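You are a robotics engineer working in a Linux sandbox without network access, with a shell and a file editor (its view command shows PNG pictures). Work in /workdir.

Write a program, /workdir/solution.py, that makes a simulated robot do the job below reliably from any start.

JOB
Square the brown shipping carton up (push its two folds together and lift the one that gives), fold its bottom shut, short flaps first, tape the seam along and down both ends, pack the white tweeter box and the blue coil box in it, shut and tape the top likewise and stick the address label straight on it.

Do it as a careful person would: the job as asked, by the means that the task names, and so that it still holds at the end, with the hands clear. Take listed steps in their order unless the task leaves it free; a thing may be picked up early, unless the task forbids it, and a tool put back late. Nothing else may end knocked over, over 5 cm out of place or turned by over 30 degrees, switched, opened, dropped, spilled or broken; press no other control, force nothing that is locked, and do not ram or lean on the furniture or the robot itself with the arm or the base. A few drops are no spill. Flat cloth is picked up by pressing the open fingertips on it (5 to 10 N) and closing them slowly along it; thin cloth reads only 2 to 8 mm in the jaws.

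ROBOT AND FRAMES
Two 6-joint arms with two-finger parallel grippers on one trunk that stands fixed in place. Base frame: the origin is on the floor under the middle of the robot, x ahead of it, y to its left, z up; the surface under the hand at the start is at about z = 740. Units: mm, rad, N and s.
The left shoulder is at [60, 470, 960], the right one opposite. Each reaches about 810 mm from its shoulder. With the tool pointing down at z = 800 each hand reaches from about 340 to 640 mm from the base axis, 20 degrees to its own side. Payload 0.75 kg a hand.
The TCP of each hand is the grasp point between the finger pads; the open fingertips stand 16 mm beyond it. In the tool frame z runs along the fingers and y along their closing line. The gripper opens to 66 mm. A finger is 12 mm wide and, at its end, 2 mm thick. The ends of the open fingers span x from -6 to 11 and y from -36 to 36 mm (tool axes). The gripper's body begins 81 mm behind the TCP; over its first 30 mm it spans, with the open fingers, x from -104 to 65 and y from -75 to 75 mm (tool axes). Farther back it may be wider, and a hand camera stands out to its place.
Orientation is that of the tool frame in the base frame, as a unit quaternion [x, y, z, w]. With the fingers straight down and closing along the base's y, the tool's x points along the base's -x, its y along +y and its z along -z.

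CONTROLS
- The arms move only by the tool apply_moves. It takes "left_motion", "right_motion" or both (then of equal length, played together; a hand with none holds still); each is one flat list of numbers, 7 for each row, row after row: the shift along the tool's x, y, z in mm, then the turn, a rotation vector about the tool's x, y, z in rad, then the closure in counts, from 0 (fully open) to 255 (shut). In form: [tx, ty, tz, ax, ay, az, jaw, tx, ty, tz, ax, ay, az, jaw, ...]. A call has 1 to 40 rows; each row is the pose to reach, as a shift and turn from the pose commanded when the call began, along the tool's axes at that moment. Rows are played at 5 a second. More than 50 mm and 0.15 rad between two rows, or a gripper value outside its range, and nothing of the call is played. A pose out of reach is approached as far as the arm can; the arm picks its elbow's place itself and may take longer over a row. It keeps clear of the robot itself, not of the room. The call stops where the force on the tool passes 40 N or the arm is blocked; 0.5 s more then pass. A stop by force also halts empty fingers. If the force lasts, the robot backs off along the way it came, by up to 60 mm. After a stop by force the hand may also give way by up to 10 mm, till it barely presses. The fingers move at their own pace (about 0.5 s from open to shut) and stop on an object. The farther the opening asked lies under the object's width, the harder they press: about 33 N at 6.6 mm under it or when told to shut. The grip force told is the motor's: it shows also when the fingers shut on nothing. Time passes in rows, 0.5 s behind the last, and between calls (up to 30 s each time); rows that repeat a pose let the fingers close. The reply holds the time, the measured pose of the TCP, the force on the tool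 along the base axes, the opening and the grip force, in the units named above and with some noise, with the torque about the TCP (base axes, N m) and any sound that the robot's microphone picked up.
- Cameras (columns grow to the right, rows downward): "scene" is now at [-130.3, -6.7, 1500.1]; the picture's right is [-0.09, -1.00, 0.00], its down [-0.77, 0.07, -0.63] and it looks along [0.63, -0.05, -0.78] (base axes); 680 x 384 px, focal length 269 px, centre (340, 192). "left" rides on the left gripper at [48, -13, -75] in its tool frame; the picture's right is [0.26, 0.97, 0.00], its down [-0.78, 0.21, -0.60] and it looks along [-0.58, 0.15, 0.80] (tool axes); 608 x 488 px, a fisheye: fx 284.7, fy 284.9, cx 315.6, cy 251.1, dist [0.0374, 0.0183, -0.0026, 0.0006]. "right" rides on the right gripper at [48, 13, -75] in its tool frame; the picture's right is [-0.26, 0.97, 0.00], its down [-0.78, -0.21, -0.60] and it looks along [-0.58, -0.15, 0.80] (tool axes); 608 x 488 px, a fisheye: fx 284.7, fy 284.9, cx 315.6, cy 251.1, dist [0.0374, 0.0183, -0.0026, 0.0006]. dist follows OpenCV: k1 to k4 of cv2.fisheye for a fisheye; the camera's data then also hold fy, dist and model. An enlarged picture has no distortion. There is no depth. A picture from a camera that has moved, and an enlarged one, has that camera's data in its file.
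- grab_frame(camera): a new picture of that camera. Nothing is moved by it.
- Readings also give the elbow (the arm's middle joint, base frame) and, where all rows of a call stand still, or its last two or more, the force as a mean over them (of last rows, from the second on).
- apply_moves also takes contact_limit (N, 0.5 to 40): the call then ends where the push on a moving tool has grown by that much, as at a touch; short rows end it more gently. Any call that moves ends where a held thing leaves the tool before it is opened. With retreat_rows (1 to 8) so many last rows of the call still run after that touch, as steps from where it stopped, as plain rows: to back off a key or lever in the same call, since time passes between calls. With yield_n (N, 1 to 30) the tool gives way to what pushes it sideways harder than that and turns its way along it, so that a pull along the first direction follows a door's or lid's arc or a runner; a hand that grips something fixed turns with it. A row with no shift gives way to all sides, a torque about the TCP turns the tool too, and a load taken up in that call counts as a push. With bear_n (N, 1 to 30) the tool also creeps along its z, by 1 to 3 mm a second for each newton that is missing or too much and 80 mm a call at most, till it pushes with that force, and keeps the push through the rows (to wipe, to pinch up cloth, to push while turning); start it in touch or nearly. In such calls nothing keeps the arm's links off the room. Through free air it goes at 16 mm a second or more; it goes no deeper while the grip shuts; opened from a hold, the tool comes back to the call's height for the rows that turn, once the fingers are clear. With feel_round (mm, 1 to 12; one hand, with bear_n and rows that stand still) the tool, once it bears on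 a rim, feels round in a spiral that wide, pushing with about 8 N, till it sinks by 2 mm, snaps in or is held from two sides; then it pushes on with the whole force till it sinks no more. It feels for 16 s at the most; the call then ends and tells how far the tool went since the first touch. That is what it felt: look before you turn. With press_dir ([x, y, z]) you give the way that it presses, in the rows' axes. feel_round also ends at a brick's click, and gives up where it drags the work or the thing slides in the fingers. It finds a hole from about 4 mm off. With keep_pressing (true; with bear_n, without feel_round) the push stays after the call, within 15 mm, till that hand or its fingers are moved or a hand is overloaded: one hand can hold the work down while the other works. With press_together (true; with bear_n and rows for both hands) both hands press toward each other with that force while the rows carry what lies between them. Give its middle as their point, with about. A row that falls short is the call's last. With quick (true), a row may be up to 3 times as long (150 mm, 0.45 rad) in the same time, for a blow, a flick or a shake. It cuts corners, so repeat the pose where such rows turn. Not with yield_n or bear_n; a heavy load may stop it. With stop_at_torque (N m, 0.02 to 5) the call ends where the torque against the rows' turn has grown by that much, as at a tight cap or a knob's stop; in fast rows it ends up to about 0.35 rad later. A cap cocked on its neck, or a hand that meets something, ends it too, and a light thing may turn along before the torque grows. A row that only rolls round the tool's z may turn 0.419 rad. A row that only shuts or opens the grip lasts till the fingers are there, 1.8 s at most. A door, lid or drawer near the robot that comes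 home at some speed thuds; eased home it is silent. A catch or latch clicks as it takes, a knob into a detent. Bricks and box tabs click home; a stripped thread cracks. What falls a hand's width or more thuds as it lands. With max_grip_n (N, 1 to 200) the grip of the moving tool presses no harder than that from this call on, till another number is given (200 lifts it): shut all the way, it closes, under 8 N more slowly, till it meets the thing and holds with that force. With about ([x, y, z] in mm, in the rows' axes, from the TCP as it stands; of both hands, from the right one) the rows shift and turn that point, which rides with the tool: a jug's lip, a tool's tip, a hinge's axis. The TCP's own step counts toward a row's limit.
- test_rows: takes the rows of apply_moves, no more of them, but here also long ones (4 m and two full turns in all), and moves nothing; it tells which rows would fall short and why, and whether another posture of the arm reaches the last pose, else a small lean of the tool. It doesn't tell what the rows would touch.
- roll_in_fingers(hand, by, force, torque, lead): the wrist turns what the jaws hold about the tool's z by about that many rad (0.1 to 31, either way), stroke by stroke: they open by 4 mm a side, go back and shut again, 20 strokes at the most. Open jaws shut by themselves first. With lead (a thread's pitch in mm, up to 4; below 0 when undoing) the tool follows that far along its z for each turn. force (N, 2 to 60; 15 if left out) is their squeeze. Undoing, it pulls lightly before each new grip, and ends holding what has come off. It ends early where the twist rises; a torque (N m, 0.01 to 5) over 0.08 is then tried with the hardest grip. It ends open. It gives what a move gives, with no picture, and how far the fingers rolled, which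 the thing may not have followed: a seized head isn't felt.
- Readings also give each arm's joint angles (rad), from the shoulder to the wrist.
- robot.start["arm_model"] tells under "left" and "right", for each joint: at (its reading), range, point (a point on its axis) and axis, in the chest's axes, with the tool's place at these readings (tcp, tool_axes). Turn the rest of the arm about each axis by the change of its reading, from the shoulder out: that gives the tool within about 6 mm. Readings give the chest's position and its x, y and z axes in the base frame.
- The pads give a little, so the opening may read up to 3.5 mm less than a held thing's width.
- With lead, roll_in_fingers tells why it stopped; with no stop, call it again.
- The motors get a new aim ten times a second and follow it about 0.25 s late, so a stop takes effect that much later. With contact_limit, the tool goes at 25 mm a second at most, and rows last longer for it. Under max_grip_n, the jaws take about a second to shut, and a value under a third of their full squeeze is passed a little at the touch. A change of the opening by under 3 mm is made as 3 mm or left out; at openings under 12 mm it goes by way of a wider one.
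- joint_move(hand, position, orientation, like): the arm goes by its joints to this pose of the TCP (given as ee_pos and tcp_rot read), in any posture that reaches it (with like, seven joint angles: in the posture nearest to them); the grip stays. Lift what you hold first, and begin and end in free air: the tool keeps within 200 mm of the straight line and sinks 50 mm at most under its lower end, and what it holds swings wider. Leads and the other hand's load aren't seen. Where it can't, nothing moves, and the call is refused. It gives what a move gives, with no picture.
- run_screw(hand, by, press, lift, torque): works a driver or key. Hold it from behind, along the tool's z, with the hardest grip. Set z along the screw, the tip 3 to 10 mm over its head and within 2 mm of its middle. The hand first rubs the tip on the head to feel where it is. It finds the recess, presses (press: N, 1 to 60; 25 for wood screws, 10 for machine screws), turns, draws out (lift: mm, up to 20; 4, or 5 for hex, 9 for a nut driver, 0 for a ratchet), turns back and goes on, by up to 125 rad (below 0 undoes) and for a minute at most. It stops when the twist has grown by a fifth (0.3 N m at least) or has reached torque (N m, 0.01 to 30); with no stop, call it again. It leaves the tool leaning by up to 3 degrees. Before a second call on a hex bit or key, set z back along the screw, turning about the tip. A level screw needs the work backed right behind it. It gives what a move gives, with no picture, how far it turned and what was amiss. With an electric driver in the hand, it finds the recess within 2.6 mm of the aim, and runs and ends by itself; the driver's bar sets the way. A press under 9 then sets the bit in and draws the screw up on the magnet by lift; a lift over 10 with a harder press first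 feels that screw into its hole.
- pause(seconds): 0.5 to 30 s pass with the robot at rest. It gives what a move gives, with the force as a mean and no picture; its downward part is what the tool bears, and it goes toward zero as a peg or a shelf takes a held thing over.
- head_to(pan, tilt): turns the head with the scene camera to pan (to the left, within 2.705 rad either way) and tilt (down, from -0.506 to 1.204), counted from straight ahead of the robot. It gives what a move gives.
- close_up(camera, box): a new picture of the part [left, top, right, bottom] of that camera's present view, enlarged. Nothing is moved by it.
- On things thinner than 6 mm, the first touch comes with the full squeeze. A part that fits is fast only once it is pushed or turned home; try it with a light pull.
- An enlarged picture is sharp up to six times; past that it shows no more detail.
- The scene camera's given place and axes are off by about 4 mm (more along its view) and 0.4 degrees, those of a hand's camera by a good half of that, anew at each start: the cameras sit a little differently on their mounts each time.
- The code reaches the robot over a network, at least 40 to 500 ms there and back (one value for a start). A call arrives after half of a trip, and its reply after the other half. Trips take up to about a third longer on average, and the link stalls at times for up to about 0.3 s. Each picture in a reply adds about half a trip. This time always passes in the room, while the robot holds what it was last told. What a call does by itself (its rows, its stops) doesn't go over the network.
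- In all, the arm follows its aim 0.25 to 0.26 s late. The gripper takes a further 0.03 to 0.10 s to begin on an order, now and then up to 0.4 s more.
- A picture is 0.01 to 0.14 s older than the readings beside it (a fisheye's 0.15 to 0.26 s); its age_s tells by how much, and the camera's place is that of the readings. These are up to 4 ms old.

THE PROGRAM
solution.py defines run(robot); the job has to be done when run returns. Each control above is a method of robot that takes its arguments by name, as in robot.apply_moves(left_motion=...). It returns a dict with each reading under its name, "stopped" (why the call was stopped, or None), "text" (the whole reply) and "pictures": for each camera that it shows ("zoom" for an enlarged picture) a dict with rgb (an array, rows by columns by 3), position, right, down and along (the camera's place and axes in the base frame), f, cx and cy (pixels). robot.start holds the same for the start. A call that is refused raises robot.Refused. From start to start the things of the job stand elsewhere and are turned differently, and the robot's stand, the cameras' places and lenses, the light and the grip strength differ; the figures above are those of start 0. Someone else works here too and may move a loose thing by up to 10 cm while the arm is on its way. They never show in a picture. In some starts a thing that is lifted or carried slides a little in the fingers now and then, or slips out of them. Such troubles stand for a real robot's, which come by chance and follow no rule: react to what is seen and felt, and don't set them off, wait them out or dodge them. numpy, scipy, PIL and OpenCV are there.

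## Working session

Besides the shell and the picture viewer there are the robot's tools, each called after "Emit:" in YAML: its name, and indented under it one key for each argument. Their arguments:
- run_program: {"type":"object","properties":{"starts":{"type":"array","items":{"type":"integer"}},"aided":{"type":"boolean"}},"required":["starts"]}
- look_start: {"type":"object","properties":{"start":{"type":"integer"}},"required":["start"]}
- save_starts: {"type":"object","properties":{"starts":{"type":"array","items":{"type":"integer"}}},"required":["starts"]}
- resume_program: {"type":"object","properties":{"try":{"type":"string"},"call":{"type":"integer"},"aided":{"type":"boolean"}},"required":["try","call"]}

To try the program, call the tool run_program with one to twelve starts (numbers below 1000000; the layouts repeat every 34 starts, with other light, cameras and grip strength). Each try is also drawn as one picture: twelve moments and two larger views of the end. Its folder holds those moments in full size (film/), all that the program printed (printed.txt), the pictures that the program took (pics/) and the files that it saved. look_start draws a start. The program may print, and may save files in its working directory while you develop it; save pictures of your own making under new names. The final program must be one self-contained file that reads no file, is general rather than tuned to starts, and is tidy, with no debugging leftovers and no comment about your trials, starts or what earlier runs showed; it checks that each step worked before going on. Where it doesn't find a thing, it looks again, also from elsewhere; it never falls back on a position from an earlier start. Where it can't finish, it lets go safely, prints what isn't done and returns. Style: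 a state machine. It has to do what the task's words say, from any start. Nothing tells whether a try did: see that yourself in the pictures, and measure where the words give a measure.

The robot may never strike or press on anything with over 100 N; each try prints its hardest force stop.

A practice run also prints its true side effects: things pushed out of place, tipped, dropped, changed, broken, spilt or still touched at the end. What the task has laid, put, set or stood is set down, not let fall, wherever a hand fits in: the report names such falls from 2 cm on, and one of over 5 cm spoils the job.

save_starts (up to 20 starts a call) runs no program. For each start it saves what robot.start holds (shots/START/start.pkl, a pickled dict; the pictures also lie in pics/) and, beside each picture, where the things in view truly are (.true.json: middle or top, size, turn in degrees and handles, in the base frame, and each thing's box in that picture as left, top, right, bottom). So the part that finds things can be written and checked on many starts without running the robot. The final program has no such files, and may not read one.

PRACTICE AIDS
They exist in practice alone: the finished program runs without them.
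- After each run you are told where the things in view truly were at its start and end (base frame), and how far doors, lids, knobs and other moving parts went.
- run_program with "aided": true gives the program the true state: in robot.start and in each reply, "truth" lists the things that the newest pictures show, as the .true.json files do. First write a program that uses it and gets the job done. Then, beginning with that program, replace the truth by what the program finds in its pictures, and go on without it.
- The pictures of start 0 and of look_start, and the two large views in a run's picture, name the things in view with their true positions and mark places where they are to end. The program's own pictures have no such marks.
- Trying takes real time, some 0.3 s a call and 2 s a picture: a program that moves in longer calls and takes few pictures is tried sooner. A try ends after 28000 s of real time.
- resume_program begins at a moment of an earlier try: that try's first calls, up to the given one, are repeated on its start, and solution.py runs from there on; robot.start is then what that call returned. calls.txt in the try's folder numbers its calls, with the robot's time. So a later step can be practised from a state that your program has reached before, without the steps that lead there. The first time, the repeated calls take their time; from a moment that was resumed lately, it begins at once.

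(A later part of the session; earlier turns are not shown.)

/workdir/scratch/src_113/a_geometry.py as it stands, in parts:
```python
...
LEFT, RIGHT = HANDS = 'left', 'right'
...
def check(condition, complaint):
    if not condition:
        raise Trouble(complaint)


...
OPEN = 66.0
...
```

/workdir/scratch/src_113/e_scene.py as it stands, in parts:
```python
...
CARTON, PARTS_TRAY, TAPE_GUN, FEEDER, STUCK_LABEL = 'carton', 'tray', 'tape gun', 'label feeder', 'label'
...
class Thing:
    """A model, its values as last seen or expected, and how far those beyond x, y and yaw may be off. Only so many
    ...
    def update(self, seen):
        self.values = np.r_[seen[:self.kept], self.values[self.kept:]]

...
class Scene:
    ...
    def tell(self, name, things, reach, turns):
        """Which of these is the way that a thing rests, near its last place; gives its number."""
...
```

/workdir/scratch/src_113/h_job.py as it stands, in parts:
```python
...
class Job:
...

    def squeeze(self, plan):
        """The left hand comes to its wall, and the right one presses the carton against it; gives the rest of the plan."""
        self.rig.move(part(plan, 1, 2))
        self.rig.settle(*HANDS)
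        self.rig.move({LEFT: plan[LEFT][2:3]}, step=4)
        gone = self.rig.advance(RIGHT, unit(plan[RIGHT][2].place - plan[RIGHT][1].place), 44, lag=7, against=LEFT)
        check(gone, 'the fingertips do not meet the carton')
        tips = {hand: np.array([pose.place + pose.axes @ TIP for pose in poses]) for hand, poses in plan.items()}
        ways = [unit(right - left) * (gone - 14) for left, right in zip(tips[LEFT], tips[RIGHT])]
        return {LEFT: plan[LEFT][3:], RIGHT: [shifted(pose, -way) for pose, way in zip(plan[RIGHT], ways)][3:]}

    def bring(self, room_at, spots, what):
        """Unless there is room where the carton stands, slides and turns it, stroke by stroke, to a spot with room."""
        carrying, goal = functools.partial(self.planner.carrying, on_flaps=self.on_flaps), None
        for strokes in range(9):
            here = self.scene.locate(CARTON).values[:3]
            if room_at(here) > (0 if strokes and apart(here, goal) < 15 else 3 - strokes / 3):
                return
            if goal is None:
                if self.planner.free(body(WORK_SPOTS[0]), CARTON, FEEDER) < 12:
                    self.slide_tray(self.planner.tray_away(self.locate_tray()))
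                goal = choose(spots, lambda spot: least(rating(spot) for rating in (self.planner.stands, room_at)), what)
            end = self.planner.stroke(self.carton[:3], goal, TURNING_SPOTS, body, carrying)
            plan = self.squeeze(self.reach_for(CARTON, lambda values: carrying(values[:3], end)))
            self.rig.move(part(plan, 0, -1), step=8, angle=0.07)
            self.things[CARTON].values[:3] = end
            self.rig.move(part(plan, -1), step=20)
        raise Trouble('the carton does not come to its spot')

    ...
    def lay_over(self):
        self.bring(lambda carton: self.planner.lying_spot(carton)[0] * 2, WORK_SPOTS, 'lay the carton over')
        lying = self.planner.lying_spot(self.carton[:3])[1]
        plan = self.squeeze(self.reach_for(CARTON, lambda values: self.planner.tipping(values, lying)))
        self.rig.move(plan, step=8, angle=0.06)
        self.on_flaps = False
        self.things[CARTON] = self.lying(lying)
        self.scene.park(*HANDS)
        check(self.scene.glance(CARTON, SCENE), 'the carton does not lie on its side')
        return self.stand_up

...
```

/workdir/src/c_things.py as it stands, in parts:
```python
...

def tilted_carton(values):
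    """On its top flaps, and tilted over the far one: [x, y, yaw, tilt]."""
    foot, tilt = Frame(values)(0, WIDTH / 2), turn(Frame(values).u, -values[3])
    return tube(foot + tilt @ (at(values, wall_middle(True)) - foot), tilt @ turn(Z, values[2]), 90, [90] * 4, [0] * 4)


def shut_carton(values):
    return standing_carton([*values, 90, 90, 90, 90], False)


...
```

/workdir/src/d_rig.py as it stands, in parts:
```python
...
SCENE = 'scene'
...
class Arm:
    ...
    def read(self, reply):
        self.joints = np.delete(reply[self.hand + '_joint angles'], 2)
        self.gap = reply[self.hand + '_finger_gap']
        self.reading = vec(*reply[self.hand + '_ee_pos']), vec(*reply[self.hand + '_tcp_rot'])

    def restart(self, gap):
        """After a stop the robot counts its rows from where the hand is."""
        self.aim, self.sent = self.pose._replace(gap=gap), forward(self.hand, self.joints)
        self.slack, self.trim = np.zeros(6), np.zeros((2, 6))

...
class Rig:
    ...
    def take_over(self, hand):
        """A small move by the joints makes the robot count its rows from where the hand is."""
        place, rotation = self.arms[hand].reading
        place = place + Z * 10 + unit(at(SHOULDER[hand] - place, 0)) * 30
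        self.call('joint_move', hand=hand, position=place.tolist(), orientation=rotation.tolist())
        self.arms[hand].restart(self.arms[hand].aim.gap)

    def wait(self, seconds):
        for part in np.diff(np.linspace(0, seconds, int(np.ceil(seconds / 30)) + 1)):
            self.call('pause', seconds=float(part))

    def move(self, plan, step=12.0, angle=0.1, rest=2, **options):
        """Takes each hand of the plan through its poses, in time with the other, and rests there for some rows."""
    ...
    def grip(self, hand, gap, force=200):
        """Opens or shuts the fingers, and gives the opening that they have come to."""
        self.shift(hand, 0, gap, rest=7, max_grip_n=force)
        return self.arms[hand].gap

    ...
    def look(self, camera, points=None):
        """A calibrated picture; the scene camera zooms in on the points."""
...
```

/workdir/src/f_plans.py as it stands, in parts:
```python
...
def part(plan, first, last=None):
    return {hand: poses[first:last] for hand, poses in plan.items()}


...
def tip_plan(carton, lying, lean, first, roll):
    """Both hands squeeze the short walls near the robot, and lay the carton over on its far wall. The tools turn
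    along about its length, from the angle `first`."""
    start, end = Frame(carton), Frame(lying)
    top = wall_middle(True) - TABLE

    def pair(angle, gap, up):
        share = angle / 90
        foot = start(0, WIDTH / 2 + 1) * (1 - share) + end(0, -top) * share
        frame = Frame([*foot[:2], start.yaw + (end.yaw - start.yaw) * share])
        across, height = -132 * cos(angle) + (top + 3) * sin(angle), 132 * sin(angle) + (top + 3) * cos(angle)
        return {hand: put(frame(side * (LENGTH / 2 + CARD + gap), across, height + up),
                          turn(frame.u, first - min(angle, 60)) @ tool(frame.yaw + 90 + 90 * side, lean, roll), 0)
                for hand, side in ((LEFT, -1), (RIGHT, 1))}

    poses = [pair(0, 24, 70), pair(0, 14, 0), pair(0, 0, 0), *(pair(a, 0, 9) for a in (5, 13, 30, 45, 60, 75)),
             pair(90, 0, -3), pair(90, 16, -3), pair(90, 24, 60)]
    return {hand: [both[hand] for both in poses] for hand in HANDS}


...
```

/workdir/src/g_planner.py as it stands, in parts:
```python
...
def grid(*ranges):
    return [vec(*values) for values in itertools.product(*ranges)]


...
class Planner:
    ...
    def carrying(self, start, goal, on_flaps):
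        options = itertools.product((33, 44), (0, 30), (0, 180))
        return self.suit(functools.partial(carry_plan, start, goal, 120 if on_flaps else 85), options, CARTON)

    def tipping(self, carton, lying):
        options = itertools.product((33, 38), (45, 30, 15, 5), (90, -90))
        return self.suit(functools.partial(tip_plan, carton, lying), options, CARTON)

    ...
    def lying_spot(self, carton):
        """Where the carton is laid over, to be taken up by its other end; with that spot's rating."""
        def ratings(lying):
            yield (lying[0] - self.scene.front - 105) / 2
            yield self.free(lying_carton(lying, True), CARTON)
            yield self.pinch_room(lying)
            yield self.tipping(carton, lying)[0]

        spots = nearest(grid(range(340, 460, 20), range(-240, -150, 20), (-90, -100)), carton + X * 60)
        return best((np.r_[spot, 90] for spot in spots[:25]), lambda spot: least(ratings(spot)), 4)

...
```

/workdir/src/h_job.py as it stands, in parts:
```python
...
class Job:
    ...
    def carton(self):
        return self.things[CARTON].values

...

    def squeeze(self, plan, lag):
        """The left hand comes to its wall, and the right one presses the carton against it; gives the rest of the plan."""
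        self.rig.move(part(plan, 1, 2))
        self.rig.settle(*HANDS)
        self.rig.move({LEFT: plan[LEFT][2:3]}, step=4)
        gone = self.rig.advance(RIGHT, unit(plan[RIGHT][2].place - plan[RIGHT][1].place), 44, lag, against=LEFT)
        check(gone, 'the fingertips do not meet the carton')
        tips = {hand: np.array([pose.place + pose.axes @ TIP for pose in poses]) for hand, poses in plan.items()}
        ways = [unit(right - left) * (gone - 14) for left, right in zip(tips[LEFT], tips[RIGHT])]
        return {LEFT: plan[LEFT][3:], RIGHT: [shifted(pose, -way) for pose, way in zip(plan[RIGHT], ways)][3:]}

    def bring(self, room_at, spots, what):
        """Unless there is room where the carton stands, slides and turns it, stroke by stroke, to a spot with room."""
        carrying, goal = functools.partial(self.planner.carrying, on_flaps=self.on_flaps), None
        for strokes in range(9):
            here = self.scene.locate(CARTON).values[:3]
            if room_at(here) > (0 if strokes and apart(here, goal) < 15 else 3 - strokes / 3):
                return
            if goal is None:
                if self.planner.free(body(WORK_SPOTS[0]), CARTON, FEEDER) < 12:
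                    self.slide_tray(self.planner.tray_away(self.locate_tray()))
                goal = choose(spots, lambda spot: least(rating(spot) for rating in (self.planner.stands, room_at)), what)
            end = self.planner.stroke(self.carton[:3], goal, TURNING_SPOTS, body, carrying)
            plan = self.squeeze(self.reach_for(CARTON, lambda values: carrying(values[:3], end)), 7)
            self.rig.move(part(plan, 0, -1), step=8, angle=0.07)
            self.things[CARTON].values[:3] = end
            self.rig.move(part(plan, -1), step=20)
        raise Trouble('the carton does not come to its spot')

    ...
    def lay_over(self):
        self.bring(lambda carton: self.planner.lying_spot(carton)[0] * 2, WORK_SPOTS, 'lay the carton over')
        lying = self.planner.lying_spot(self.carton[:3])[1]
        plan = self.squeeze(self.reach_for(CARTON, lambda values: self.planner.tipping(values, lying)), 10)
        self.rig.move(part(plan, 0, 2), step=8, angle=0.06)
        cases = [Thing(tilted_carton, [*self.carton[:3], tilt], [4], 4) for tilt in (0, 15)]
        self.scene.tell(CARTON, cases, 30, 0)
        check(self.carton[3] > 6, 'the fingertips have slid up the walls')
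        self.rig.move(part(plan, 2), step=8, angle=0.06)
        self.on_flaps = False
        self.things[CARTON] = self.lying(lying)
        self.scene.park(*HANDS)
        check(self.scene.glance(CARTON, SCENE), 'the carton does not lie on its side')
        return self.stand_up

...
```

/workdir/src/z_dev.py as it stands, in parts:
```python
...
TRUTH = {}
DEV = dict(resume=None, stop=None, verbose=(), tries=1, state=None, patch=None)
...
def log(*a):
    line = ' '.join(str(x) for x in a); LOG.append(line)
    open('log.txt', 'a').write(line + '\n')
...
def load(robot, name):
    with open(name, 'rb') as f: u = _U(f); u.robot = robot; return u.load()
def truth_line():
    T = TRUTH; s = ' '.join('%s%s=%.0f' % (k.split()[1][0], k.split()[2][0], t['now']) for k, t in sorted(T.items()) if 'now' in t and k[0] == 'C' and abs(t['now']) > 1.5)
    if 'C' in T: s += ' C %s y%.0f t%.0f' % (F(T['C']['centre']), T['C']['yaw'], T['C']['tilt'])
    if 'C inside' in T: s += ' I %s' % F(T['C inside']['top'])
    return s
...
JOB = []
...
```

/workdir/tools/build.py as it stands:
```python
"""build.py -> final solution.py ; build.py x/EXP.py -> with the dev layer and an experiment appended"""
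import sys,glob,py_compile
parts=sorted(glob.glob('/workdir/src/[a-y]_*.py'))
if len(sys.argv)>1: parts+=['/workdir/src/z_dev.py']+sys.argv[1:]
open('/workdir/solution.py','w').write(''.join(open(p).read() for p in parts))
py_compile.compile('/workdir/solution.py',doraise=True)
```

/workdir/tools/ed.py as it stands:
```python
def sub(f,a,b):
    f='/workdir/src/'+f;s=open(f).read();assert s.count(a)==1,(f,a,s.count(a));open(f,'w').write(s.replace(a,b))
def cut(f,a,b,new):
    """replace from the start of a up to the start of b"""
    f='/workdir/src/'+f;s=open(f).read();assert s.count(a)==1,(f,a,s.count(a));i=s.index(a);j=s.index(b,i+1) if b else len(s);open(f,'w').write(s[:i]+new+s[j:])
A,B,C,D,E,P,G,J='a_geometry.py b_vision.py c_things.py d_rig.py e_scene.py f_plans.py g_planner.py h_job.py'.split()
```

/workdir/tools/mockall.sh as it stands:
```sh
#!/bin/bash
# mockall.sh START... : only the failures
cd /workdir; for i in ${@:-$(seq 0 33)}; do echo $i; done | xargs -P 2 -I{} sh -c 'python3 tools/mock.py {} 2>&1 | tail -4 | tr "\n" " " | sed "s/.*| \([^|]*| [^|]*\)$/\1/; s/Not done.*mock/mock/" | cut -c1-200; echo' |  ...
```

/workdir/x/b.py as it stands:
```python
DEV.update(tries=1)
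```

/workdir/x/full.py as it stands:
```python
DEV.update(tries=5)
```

View /workdir/scratch/m.png

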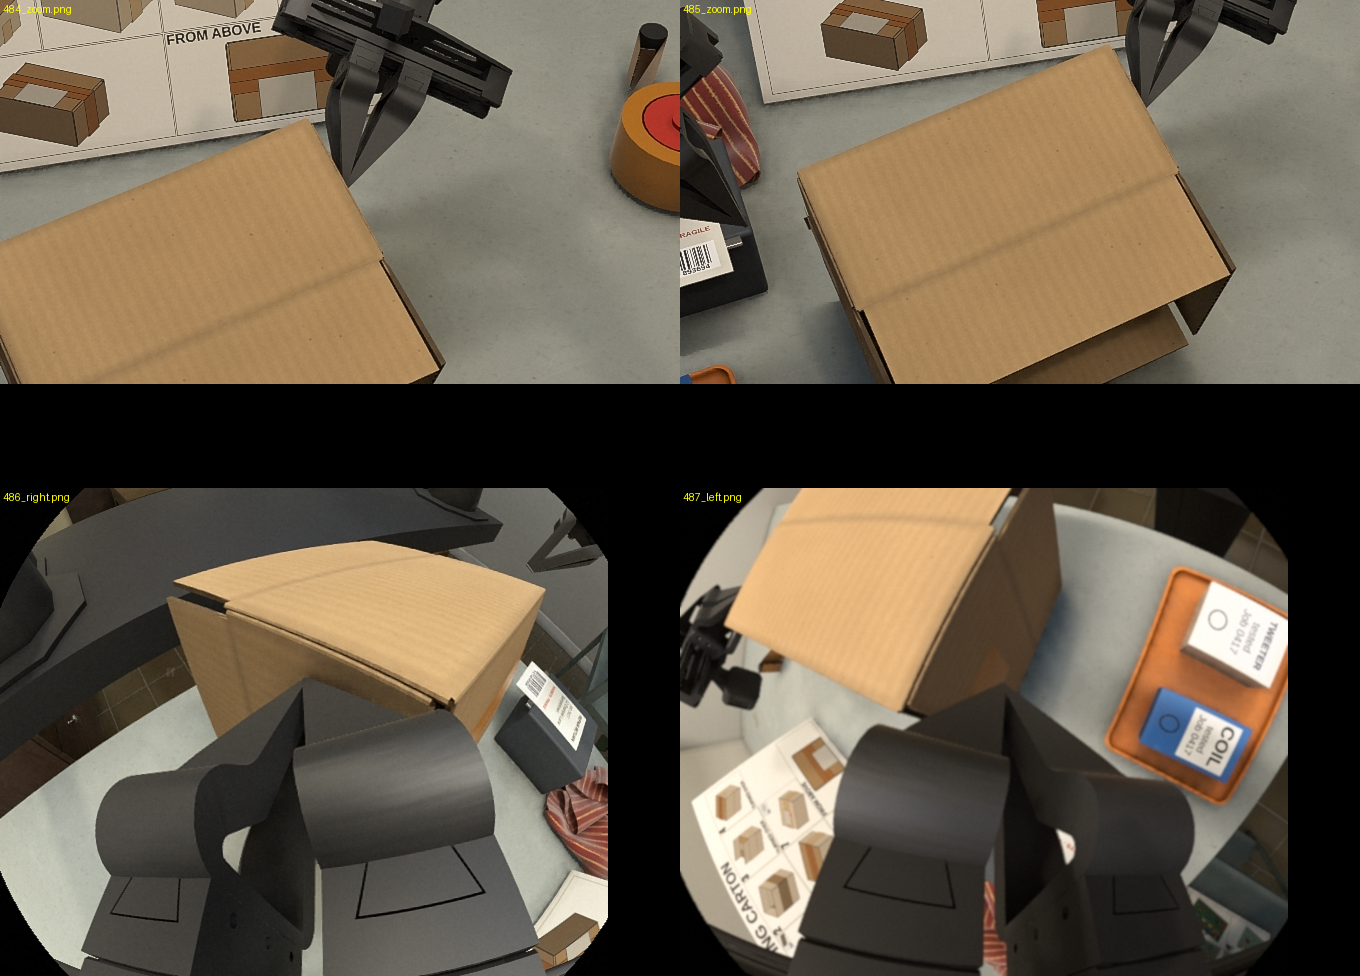

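```bash
cd /workdir; cd tools; python3 - <<'E'
from ed import *
cut(C,'def tilted_carton(values):','def shut_carton(values):','')
sub(J,'''        self.rig.move(part(plan, 0, 2), step=8, angle=0.06)
        cases = [Thing(tilted_carton, [*self.carton[:3], tilt], [4], 4) for tilt in (0, 15)]
        self.scene.tell(CARTON, cases, 30, 0)
        check(self.carton[3] > 6, 'the fingertips have slid up the walls')
        self.rig.move(part(plan, 2), step=8, angle=0.06)
''','''        self.rig.move(plan, step=8, angle=0.06)
''')
sub(P,'share = angle / 90\n','share = min(angle / 66, 1)\n')
sub(P,'''*(pair(a, 0, 9) for a in (5, 13, 30, 45, 60, 75)),
             pair(90, 0, -3), pair(90, 16, -3), pair(90, 24, 60)]''','''*(pair(a, 0, 9) for a in (5, 15, 30, 45, 60)),
             pair(70, 0, 6), pair(80, 0, 4), pair(87, 2, 2), pair(87, 18, 4), pair(87, 24, 60)]''')
sub(P,'''along about its length, from the angle `first`."""''','''along about its length, from the angle `first`. Its foot is brought back in the air, as it would jam on the table."""''')
sub(G,'grid(range(340, 460, 20), range(-240, -150, 20), (-90, -100))','grid(range(360, 460, 20), range(-240, -150, 20), (-90, -100))')
E
cd ..; grep -n -B2 -A4 'def shut_carton' src/c_things.py; python3 tools/build.py x/b.py; tools/mockall.sh 23 3 2 5 2>&1 | tail -5 | cut -c1-400;  cat > x/multi.py <<'E'
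DEV.update(tries=1, stop=['stand_up2'], trace=['lay_over'], marks={'112_start57/m388': {}, '112_start55/m421': {}, '112_start66/m187': dict(stop=['take_gun'])})
E
python3 tools/build.py x/multi.py
```

```text
60-
61-
62:def shut_carton(values):
63-    return standing_carton([*values, 90, 90, 90, 90], False)
64-
65-
66-def tray(values):
ok3(380) ok23(354) ok2(377) ok5(379) 
```

Emit:
resume_program:
  try: "112_start57"
  call: 388
  aided: true

```text
start 57: the program ran to its end; ended at 1098 s after 40 calls; force stops 0; side effects: ship tray was pushed out of place; picture: runs/117_start57/film.png
truly, at the start (base frame, mm): brown shipping carton middle [374.0, -306.0, 742.0], turned -80.0 degrees; white tweeter box middle [300.0, -64.0, 769.0], turned 1.0 degrees; brown shipping carton inside top [330.0, -313.0, 818.0], turned -80.0 degrees; blue coil box middle [390.0, -60.0, 765.0], turned 5.0 degrees; address label middle [527.0, 36.0, 815.0], turned -88.0 degrees; orange parts tray middle [345.0, -62.0, 746.0], turned 3.0 degrees; brown shipping carton back bottom flap middle [311.0, -469.0, 751.0], turned to 0.0 degrees (shut 90.0, open 0.0); brown shipping carton back wall middle [399.0, -454.0, 751.0], turned to 178.0 degrees (shut 90.0, open 0.0); label feeder middle [553.0, 37.0, 777.0], turned -88.0 degrees; brown shipping carton back top flap middle [487.0, -439.0, 751.0], turned to 0.0 degrees (shut 90.0, open 0.0); brown shipping carton front bottom flap middle [286.0, -321.0, 742.0], turned to 0.0 degrees (shut 90.0, open 0.0); brown shipping carton left wall middle [368.0, -271.0, 748.0], turned to 2.0 degrees (shut 90.0, open 0.0); brown shipping carton left bottom flap middle [284.0, -285.0, 748.0], turned to 0.0 degrees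 (shut 90.0, open 0.0); brown shipping carton left top flap middle [452.0, -257.0, 748.0], turned to 0.0 degrees (shut 90.0, open 0.0); brown shipping carton front top flap middle [462.0, -291.0, 742.0], turned to 0.0 degrees (shut 90.0, open 0.0); red tape gun middle [483.0, -671.0, 769.0], turned 10.0 degrees
truly, at the end (base frame, mm): brown shipping carton middle [396.0, -181.0, 742.0], turned 93.0 degrees; white tweeter box middle [297.0, 77.0, 769.0], turned 2.0 degrees; blue coil box middle [386.0, 83.0, 765.0], turned 5.0 degrees; address label middle [527.0, 36.0, 815.0], turned -88.0 degrees; orange parts tray middle [342.0, 80.0, 746.0], turned 4.0 degrees; red tape gun middle [486.0, -672.0, 769.0], turned 11.0 degrees; brown shipping carton right top flap middle [305.0, -78.0, 818.0], turned to 1.4 degrees (shut 90.0, open 0.0); brown shipping carton right wall middle [389.0, -72.0, 819.0], turned to 92.4 degrees (shut 90.0, open 0.0); lid middle [-130.0, -730.0, 973.0], turned 90.0 degrees
truly, parts that move: brown shipping carton back bottom flap turns from 90 (shut) to 0 (open) degrees: 0 at the start, 0 to 90.3 on the way, 90.2 at the end; brown shipping carton back wall turns from 90 (shut) to 0 (open) degrees: 178 at the start, 87.6 to 178 on the way, 87.6 at the end; brown shipping carton back top flap turns from 90 (shut) to 0 (open) degrees: 0 at the start, -1.3 to 0.3 on the way, -0.5 at the end; brown shipping carton front bottom flap turns from 90 (shut) to 0 (open) degrees: 0 at the start, 0 to 90.1 on the way, 90 at the end; brown shipping carton left wall turns from 90 (shut) to 0 (open) degrees: 2 at the start, 2 to 92.4 on the way, 92.4 at the end; brown shipping carton left bottom flap turns from 90 (shut) to 0 (open) degrees: 0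 at the start, 0 to 90 on the way, 89.9 at the end; brown shipping carton left top flap turns from 90 (shut) to 0 (open) degrees: 0 at the start, -2.1 to 0 on the way, -1.4 at the end; brown shipping carton front top flap turns from 90 (shut) to 0 (open) degrees: 0 at the start, 0 to 6.6 on the way, 1.1 at the end
112_start57/m388 miss 0.5
lay_over 388 | stand_up2 428 | calls 428
```

```bash
cd /workdir; sed 's/bb=.*rw=9.//' runs/117_start57/log.txt | cut -c1-200 | tail -27
```

```text
  m 397 l 316,-31,868 lag 1,1,-1 g0 F-4,12,4 r 297,-285,868 lag 1,0,-1 g0 F8,4,-4
  m 398 l 314,-45,869 lag -0,0,-0 g0 F-2,12,4
  adv 405 21.0 r 303,-271,870 lag 6,-6,1 F-11,-20,8 l 322,-43,868 lag 7,3,-1 F-0,12,7
  m 406 l 318,-41,879 lag 5,6,-10 g0 F0,3,-6 r 299,-269,887 lag 1,-3,-2 g0 F-2,-3,-11
     T 407  C 441,-159,873 y85 t86 I 368,-152,922
  m 408 l 318,-42,896 lag 4,6,-11 g0 F0,7,-10 r 300,-269,907 lag -0,-1,-1 g0 F-14,-7,-2
     T 409  C 439,-160,871 y85 t77 I 374,-153,931
  m 410 l 323,-45,920 lag 4,4,-6 g0 F-10,22,-2 r 309,-273,927 lag -0,-4,1 g0 F-14,-6,-2
     T 411  C 434,-162,861 y86 t62 I 387,-157,937
  m 412 l 332,-45,928 lag 4,5,-5 g0 F-12,21,-4 r 321,-272,933 lag -1,-3,-0 g0 F-15,-7,-0
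     T 413  I 399,-156,925
  m 414 l 340,-44,923 lag 4,4,-5 g0 F-14,21,-4 r 335,-271,929 lag 0,-2,2 g0 F-15,-6,1
     T 415  C 409,-156,814 y88 t32 I 407,-153,902
  m 416 l 356,-43,914 lag 5,4,-0 g0 F-15,23,1 r 350,-271,914 lag -1,-4,0 g0 F-16,-8,4
     T 417  C 423,-154,801 y88 t31 I 421,-153,889
  m 418 l 384,-44,899 lag 5,3,3 g0 F-18,23,1 r 381,-271,903 lag 2,-4,7 g0 F-12,-8,10
     T 419  C 433,-152,781 y88 t22
  m 420 l 401,-42,881 lag 4,3,0 g0 F-18,21,-1 r 402,-270,891 lag 5,-1,10 g0 F-12,-6,13
     T 421  C 434,-150,762 y87 t13
  m 422 l 397,-29,880 lag -0,-0,-2 g0 F19,-20,-2 r 400,-284,889 lag 3,1,6 g0 F18,2,-1
     T 423  C 441,-164,762 y82 t12
  m 424 l 395,-25,937 lag -2,-2,-2 g0 F-2,1,-8 r 398,-291,939 lag 1,1,0 g0 F-2,0,-9
     T 425  C 396,-181,742 y93 t0
  m 426 l 242,232,1020 lag 2,2,-4 g0 F8,-10,4
  m 427 r 298,-741,1043 lag -2,-1,-1 g0 F1,-0,-5
  see 428 carton 395,-183,-87,87 0.97/166  C 396,-181,742 y93 t0
STATE stand_up2 428 t=0
```

```bash
cd /workdir; cat > x/t.py <<'E'
def run(robot):
    job = load(robot, '/workdir/runs/114_start57/m388.pkl'); JOB[:] = [job]; open('log.txt', 'w')
    rig = job.rig; job.entering = 'x'
    for arm in rig.arms.values(): arm.read(robot.start)
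    for h in HANDS: rig.take_over(h); rig.arms[h].restart(0)
    def see(w):
        TRUTH.clear(); rig.look(SCENE, rig.arms[RIGHT].tip + np.array([[120, 250, 0], [-120, -80, -150]])); log(w, truth_line()[-42:], 'gap %.1f' % rig.arms[RIGHT].gap)
    see('start')
    rig.wait(5); see('wait')
    rig.grip(RIGHT, 5); see('open 5')
    rig.grip(RIGHT, 15); see('open 15')
    rig.grip(RIGHT, 40); see('open 40')
    rig.grip(RIGHT, 0); see('shut')
E
python3 tools/build.py x/t.py
```

```text
(no output)
```

Emit:
resume_program:
  try: "114_start57"
  call: 428
  aided: true

```text
start 57: the program ran to its end; ended at 1109 s after 13 calls; force stops 0; side effects: ship tray was pushed out of place; picture: runs/118_start57/film.png
truly, at the start (base frame, mm): brown shipping carton middle [374.0, -306.0, 742.0], turned -80.0 degrees; white tweeter box middle [300.0, -64.0, 769.0], turned 1.0 degrees; brown shipping carton inside top [330.0, -313.0, 818.0], turned -80.0 degrees; blue coil box middle [390.0, -60.0, 765.0], turned 5.0 degrees; address label middle [527.0, 36.0, 815.0], turned -88.0 degrees; orange parts tray middle [345.0, -62.0, 746.0], turned 3.0 degrees; brown shipping carton back bottom flap middle [311.0, -469.0, 751.0], turned to 0.0 degrees (shut 90.0, open 0.0); brown shipping carton back wall middle [399.0, -454.0, 751.0], turned to 178.0 degrees (shut 90.0, open 0.0); label feeder middle [553.0, 37.0, 777.0], turned -88.0 degrees; brown shipping carton back top flap middle [487.0, -439.0, 751.0], turned to 0.0 degrees (shut 90.0, open 0.0); brown shipping carton front bottom flap middle [286.0, -321.0, 742.0], turned to 0.0 degrees (shut 90.0, open 0.0); brown shipping carton left wall middle [368.0, -271.0, 748.0], turned to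 2.0 degrees (shut 90.0, open 0.0); brown shipping carton left bottom flap middle [284.0, -285.0, 748.0], turned to 0.0 degrees (shut 90.0, open 0.0); brown shipping carton left top flap middle [452.0, -257.0, 748.0], turned to 0.0 degrees (shut 90.0, open 0.0); brown shipping carton front top flap middle [462.0, -291.0, 742.0], turned to 0.0 degrees (shut 90.0, open 0.0); red tape gun middle [483.0, -671.0, 769.0], turned 10.0 degrees
truly, at the end (base frame, mm): brown shipping carton middle [398.0, -168.0, 742.0], turned 94.0 degrees; white tweeter box middle [297.0, 77.0, 769.0], turned 2.0 degrees; blue coil box middle [386.0, 83.0, 765.0], turned 5.0 degrees; address label middle [527.0, 36.0, 815.0], turned -88.0 degrees; brown shipping carton left wall middle [407.0, -283.0, 819.0], turned to 92.4 degrees (shut 90.0, open 0.0); brown shipping carton right wall middle [389.0, -60.0, 819.0], turned to 92.4 degrees (shut 90.0, open 0.0); brown shipping carton left top flap middle [322.0, -291.0, 819.0], turned to -1.4 degrees (shut 90.0, open 0.0); brown shipping carton back wall middle [398.0, -175.0, 895.0], turned to 87.6 degrees (shut 90.0, open 0.0); brown shipping carton back top flap middle [310.0, -182.0, 896.0], turned to -1.0 degrees (shut 90.0, open 0.0); brown shipping carton right top flap middle [305.0, -68.0, 818.0], turned to 1.4 degrees (shut 90.0, open 0.0); brown shipping carton right bottom flap middle [439.0, -94.0, 817.0], turned to 89.9 degrees (shut 90.0, open 0.0); brown shipping carton back bottom flap middle [449.0, -171.0, 857.0], turned to 90.2 degrees (shut 90.0, open 0.0); orange parts tray middle [342.0, 80.0, 746.0], turned 4.0 degrees; brown shipping carton front bottom flap middle [448.0, -164.0, 780.0], turned to 90.0 degrees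 (shut 90.0, open 0.0); label feeder middle [553.0, 37.0, 777.0], turned -88.0 degrees; brown shipping carton front top flap middle [309.0, -175.0, 742.0], turned to 1.1 degrees (shut 90.0, open 0.0)
truly, parts that move: brown shipping carton back bottom flap turns from 90 (shut) to 0 (open) degrees: 0 at the start, 0 to 90.2 on the way, 90.2 at the end; brown shipping carton back wall turns from 90 (shut) to 0 (open) degrees: 178 at the start, 87.6 to 178 on the way, 87.6 at the end; brown shipping carton back top flap turns from 90 (shut) to 0 (open) degrees: 0 at the start, -1.3 to 0 on the way, -1 at the end; brown shipping carton front bottom flap turns from 90 (shut) to 0 (open) degrees: 0 at the start, 0 to 90 on the way, 90 at the end; brown shipping carton left wall turns from 90 (shut) to 0 (open) degrees: 2 at the start, 2 to 92.4 on the way, 92.4 at the end; brown shipping carton left bottom flap turns from 90 (shut) to 0 (open) degrees: 0 at the start, 0 to 89.9 on the way, 89.9 at the end; brown shipping carton left top flap turns from 90 (shut) to 0 (open) degrees: 0 at the start, -1.5 to 0 on the way, -1.4 at the end; brown shipping carton front top flap turns from 90 (shut) to 0 (open) degrees: 0 at the start, 0 to 1.4 on the way, 1.1 at the end
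```

```bash
cd /workdir; cut -c1-200 runs/118_start57/log.txt
```

```text
start 0 lb=90 lw=92 rw=92 C 406,-199,789 y93 t18 gap 0.0
wait 0 lb=90 lw=92 rw=92 C 405,-200,789 y93 t18 gap 0.0
  m 394 r 377,-305,935 lag -1,-1,5 g4 F11,1,-6
open 5 0 lb=90 lw=92 rw=92 C 407,-200,793 y94 t19 gap 4.0
  m 396 r 377,-306,935 lag -1,-1,5 g15 F4,-0,-7
open 15 0 lb=90 lw=92 rw=92 C 409,-197,794 y95 t19 gap 14.8
  m 398 r 377,-305,936 lag -1,-0,5 g40 F7,0,-5
open 40 90 lw=92 rb=90 rw=92 C 398,-168,742 y94 t0 gap 39.8
  m 400 r 376,-305,936 lag -2,0,6 g0 F8,0,-5
shut 90 lw=92 rb=90 rw=92 C 398,-168,742 y94 t0 gap 0.0
```

```bash
cd /workdir; cd tools; python3 - <<'E'
from ed import *
sub(J,'''    def squeeze(self, plan, lag):''','''    def squeeze(self, plan):''')
sub(J,'44, lag, against=LEFT)','44, lag=7, against=LEFT)')
sub(J,'carrying(values[:3], end)), 7)\n','carrying(values[:3], end)))\n')
sub(J,'''self.planner.tipping(values, lying)), 10)
        self.rig.move(plan, step=8, angle=0.06)
''','''self.planner.tipping(values, lying)))
        self.rig.move(plan, step=8, angle=0.06)
        for hand in HANDS:      # a fingertip that has dug into the card comes free as the fingers open
            self.rig.grip(hand, OPEN)
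''')
E
cd ..
python3 tools/build.py x/b.py; (timeout 570 tools/mockall.sh 0 1 2 5 6 9 11 12 19 24 31 32 33 2>&1 | tail -5 | cut -c1-600);  python3 tools/build.py x/full.py
```

```text
ok0(375) ok1(390) ok2(379) ok5(381) ok6(378) ok9(370) ok11(376) ok12(404) ok19(393) ok24(391) ok31(379) ok33(352) ok32(363) 
```

Emit:
run_program:
  starts: [69,70,73,76,80,81,86,92,93,96,99,79]
  aided: true

```text
start 69: the program ran to its end; ended at 1951 s after 912 calls; force stops 0; side effects: none; picture: runs/119_start69/film.png
truly, at the start (base frame, mm): brown shipping carton middle [382.0, -320.0, 742.0], turned 16.0 degrees; white tweeter box middle [317.0, 2.0, 769.0], turned -77.0 degrees; brown shipping carton inside top [394.0, -363.0, 818.0], turned 16.0 degrees; blue coil box middle [341.0, -84.0, 765.0], turned -73.0 degrees; address label middle [487.0, 66.0, 815.0], turned -92.0 degrees; orange parts tray middle [329.0, -41.0, 746.0], turned -75.0 degrees; brown shipping carton left wall middle [348.0, -329.0, 748.0], turned to 2.0 degrees (shut 90.0, open 0.0); brown shipping carton left bottom flap middle [371.0, -411.0, 748.0], turned to 0.0 degrees (shut 90.0, open 0.0); brown shipping carton left top flap middle [325.0, -248.0, 748.0], turned to 0.0 degrees (shut 90.0, open 0.0); brown shipping carton front bottom flap middle [406.0, -405.0, 742.0], turned to 0.0 degrees (shut 90.0, open 0.0); brown shipping carton front top flap middle [357.0, -234.0, 742.0], turned to 0.0 degrees (shut 90.0, open 0.0); label feeder middle [513.0, 65.0, 777.0], turned -92.0 degrees; brown shipping carton back wall middle [526.0, -279.0, 751.0], turned to 178.0 degrees (shut 90.0, open 0.0); brown shipping carton back top flap middle [502.0, -193.0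, 751.0], turned to 0.0 degrees (shut 90.0, open 0.0); brown shipping carton back bottom flap middle [550.0, -364.0, 751.0], turned to 0.0 degrees (shut 90.0, open 0.0)
truly, at the end (base frame, mm): brown shipping carton middle [449.0, -250.0, 792.0], turned -87.0 degrees; address label middle [348.0, -260.0, 845.0], turned -177.0 degrees; red tape gun middle [476.0, -656.0, 769.0], turned 0.0 degrees; orange parts tray middle [334.0, -39.0, 746.0], turned -76.0 degrees; label feeder middle [513.0, 65.0, 777.0], turned -92.0 degrees; lid middle [-130.0, -730.0, 973.0], turned 90.0 degrees
truly, parts that move: brown shipping carton left wall turns from 90 (shut) to 0 (open) degrees: 2 at the start, 2 to 135 on the way, 88.8 at the end; brown shipping carton left bottom flap turns from 90 (shut) to 0 (open) degrees: 0 at the start, 0 to 159.4 on the way, 89.7 at the end; brown shipping carton left top flap turns from 90 (shut) to 0 (open) degrees: 0 at the start, 0 to 157.4 on the way, 89.9 at the end; brown shipping carton front bottom flap turns from 90 (shut) to 0 (open) degrees: 0 at the start, 0 to 90.4 on the way, 90 at the end; brown shipping carton front top flap turns from 90 (shut) to 0 (open) degrees: 0 at the start, -1.3 to 90.4 on the way, 90 at the end; brown shipping carton back wall turns from 90 (shut) to 0 (open) degrees: 178 at the start, 45 to 178 on the way, 91.2 at the end; brown shipping carton back top flap turns from 90 (shut) to 0 (open) degrees: 0 at the start, -28.7 to 90.3 on the way, 90.2 at the end; brown shipping carton back bottom flap turns from 90 (shut) to 0 (open) degrees: 0 at the start, -30.5 to 90.3 on the way, 90 at the end
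survey 0 | make_room 61 | lay_out 86 | push_open 128 | raise_fold 162 | overbend 164 | stand_up 177 | fold_short 203 | fold_long 239 | hold_flaps 258 | take_gun 284 | tape 297 | check_tape 319 | hold_flaps 322 | take_gun 406 | take_gun: the right hand has lost what it held
find_gun 420 | hold_flaps 427 | take_gun 441 | tape 452 | check_tape 474 | lay_over 477 | stand_up2 503 | pack2 531 | pack2 574 | fold_short2 592 | fold_long2 625 | hold_flaps2 645 | take_gun2 668 | tape2 681 | check_tape2 703 | hold_flaps2 706 | take_gun2 785 | tape2 797 | check_tape2 819 | take_label2 822 | lay_label2 835 | press_label2 860 | tidy_up2 888 | The job is done.
calls 912

start 70: the program ran to its end; ended at 1992 s after 895 calls; force stops 0; side effects: none; picture: runs/119_start70/film.png
truly, at the start (base frame, mm): brown shipping carton middle [478.0, -288.0, 742.0], turned -83.0 degrees; white tweeter box middle [444.0, 1.0, 769.0], turned 75.0 degrees; brown shipping carton inside top [434.0, -293.0, 818.0], turned -83.0 degrees; blue coil box middle [465.0, 89.0, 765.0], turned 79.0 degrees; address label middle [606.0, -27.0, 815.0], turned -103.0 degrees; orange parts tray middle [454.0, 45.0, 746.0], turned 77.0 degrees; brown shipping carton back wall middle [497.0, -437.0, 751.0], turned to 178.0 degrees (shut 90.0, open 0.0); brown shipping carton back bottom flap middle [409.0, -448.0, 751.0], turned to 0.0 degrees (shut 90.0, open 0.0); brown shipping carton front bottom flap middle [390.0, -299.0, 742.0], turned to 0.0 degrees (shut 90.0, open 0.0); brown shipping carton back top flap middle [585.0, -426.0, 751.0], turned to 0.0 degrees (shut 90.0, open 0.0); brown shipping carton left wall middle [474.0, -253.0, 748.0], turned to 2.0 degrees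 (shut 90.0, open 0.0); brown shipping carton left bottom flap middle [390.0, -264.0, 748.0], turned to 0.0 degrees (shut 90.0, open 0.0); brown shipping carton front top flap middle [567.0, -277.0, 742.0], turned to 0.0 degrees (shut 90.0, open 0.0); brown shipping carton left top flap middle [558.0, -242.0, 748.0], turned to 0.0 degrees (shut 90.0, open 0.0); label feeder middle [632.0, -32.0, 777.0], turned -103.0 degrees; red tape gun middle [518.0, -627.0, 769.0], turned -11.0 degrees
truly, at the end (base frame, mm): brown shipping carton middle [449.0, -161.0, 792.0], turned -82.0 degrees; address label middle [348.0, -176.0, 845.0], turned -169.0 degrees; lid middle [-30.0, -730.0, 973.0], turned 90.0 degrees; spray can middle [-30.0, -730.0, 889.0], turned 90.0 degrees; brown shipping carton left wall middle [357.0, -63.0, 792.0], turned to 88.5 degrees (shut 90.0, open 0.0); red tape gun middle [518.0, -627.0, 769.0], turned -12.0 degrees; brown shipping carton left top flap middle [363.0, -100.0, 839.0], turned to 89.7 degrees (shut 90.0, open 0.0); orange parts tray middle [460.0, 51.0, 746.0], turned 77.0 degrees; glue bottle middle [-30.0, -930.0, 887.0], turned -180.0 degrees
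truly, parts that move: brown shipping carton back wall turns from 90 (shut) to 0 (open) degrees: 178 at the start, 45 to 178 on the way, 91.5 at the end; brown shipping carton back bottom flap turns from 90 (shut) to 0 (open) degrees: 0 at the start, -28.2 to 90.3 on the way, 90 at the end; brown shipping carton front bottom flap turns from 90 (shut) to 0 (open) degrees: 0 at the start, 0 to 90.3 on the way, 90 at the end; brown shipping carton back top flap turns from 90 (shut) to 0 (open) degrees: 0 at the start, -20.2 to 90.3 on the way, 89.9 at the end; brown shipping carton left wall turns from 90 (shut) to 0 (open) degrees: 2 at the start, 2 to 135 on the way, 88.5 at the end; brown shipping carton left bottom flap turns from 90 (shut) to 0 (open) degrees: 0 at the start, 0 to 154.1 on the way, 89.7 at the end; brown shipping carton front top flap turns from 90 (shut) to 0 (open) degrees: 0 at the start, -1.7 to 90.3 on the way, 89.9 at the end; brown shipping carton left top flap turns from 90 (shut) to 0 (open) degrees: 0 at the start, -1.1 to 158.8 on the way, 89.7 at the end
survey 0 | make_room 61 | lay_out 88 | push_open 104 | raise_fold 133 | overbend 135 | stand_up 148 | fold_short 176 | fold_long 195 | hold_flaps 215 | take_gun 239 | tape 252 | check_tape 274 | hold_flaps 277 | take_gun 357 | tape 367 | check_tape 389 | lay_over 392 | stand_up2 416 | pack2 442 | pack2 487 | fold_short2 526 | fold_long2 581 | hold_flaps2 601 | take_gun2 626 | tape2 639 | check_tape2 661 | hold_flaps2 664 | take_gun2 740 | tape2 751 | check_tape2 773 | take_label2 776 | lay_label2 816 | press_label2 841 | tidy_up2 869 | The job is done.
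calls 895

start 73: the program ran to its end; ended at 511 s after 261 calls; force stops 1, the hardest at 40 N; side effects: ship tray was pushed out of place; ship carton right is still touched; ship carton left is still touched; picture: runs/119_start73/film.png
truly, at the start (base frame, mm): brown shipping carton middle [470.0, -226.0, 742.0], turned -53.0 degrees; white tweeter box middle [432.0, 103.0, 769.0], turned -88.0 degrees; brown shipping carton inside top [435.0, -253.0, 818.0], turned -53.0 degrees; blue coil box middle [438.0, 14.0, 765.0], turned -84.0 degrees; address label middle [584.0, 92.0, 815.0], turned -118.0 degrees; brown shipping carton left bottom flap middle [381.0, -249.0, 748.0], turned to 0.0 degrees (shut 90.0, open 0.0); orange parts tray middle [435.0, 59.0, 746.0], turned -86.0 degrees; brown shipping carton front bottom flap middle [399.0, -279.0, 742.0], turned to 0.0 degrees (shut 90.0, open 0.0); brown shipping carton left wall middle [449.0, -198.0, 748.0], turned to 2.0 degrees (shut 90.0, open 0.0); brown shipping carton back bottom flap middle [489.0, -400.0, 751.0], turned to 0.0 degrees (shut 90.0, open 0.0); brown shipping carton left top flap middle [517.0, -147.0, 748.0], turned to 0.0 degrees (shut 90.0, open 0.0); brown shipping carton front top flap middle [541.0, -173.0, 742.0], turned to 0.0 degrees (shut 90.0, open 0.0); brown shipping carton back wall middle [560.0, -346.0, 751.0], turned to 178.0 degrees (shut 90.0, open 0.0); label feeder middle [607.0, 79.0, 777.0], turned -118.0 degrees; brown shipping carton back top flap middle [631.0, -293.0, 751.0], turned to 0.0 degrees (shut 90.0, open 0.0)
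truly, at the end (base frame, mm): brown shipping carton middle [372.0, -104.0, 854.0], turned -63.0 degrees; white tweeter box middle [430.0, 160.0, 769.0], turned -87.0 degrees; brown shipping carton inside top [313.0, -82.0, 917.0], turned -63.0 degrees; blue coil box middle [438.0, 69.0, 765.0], turned -84.0 degrees; address label middle [584.0, 92.0, 815.0], turned -118.0 degrees; brown shipping carton back wall middle [425.0, -206.0, 951.0], turned to 178.0 degrees (shut 90.0, open 0.0); brown shipping carton left wall middle [357.0, -75.0, 838.0], turned to 2.0 degrees (shut 90.0, open 0.0); brown shipping carton right bottom flap middle [363.0, -272.0, 969.0], turned to 0.7 degrees (shut 90.0, open 0.0); brown shipping carton back top flap middle [504.0, -166.0, 949.0], turned to -0.7 degrees (shut 90.0, open 0.0); brown shipping carton left bottom flap middle [281.0, -112.0, 840.0], turned to -0.4 degrees (shut 90.0, open 0.0); brown shipping carton back bottom flap middle [345.0, -245.0, 953.0], turned to -0.7 degrees (shut 90.0, open 0.0); brown shipping carton left top flap middle [434.0, -38.0, 836.0], turned to 0.4 degrees (shut 90.0, open 0.0); brown shipping carton front bottom flap middle [292.0, -142.0, 856.0], turned to 0.7 degrees (shut 90.0, open 0.0); brown shipping carton front top flap middle [452.0, -64.0, 852.0], turned to -0.1 degrees (shut 90.0, open 0.0); orange parts tray middle [434.0, 114.0, 746.0], turned -85.0 degrees; label feeder middle [607.0, 79.0, 777.0], turned -118.0 degrees
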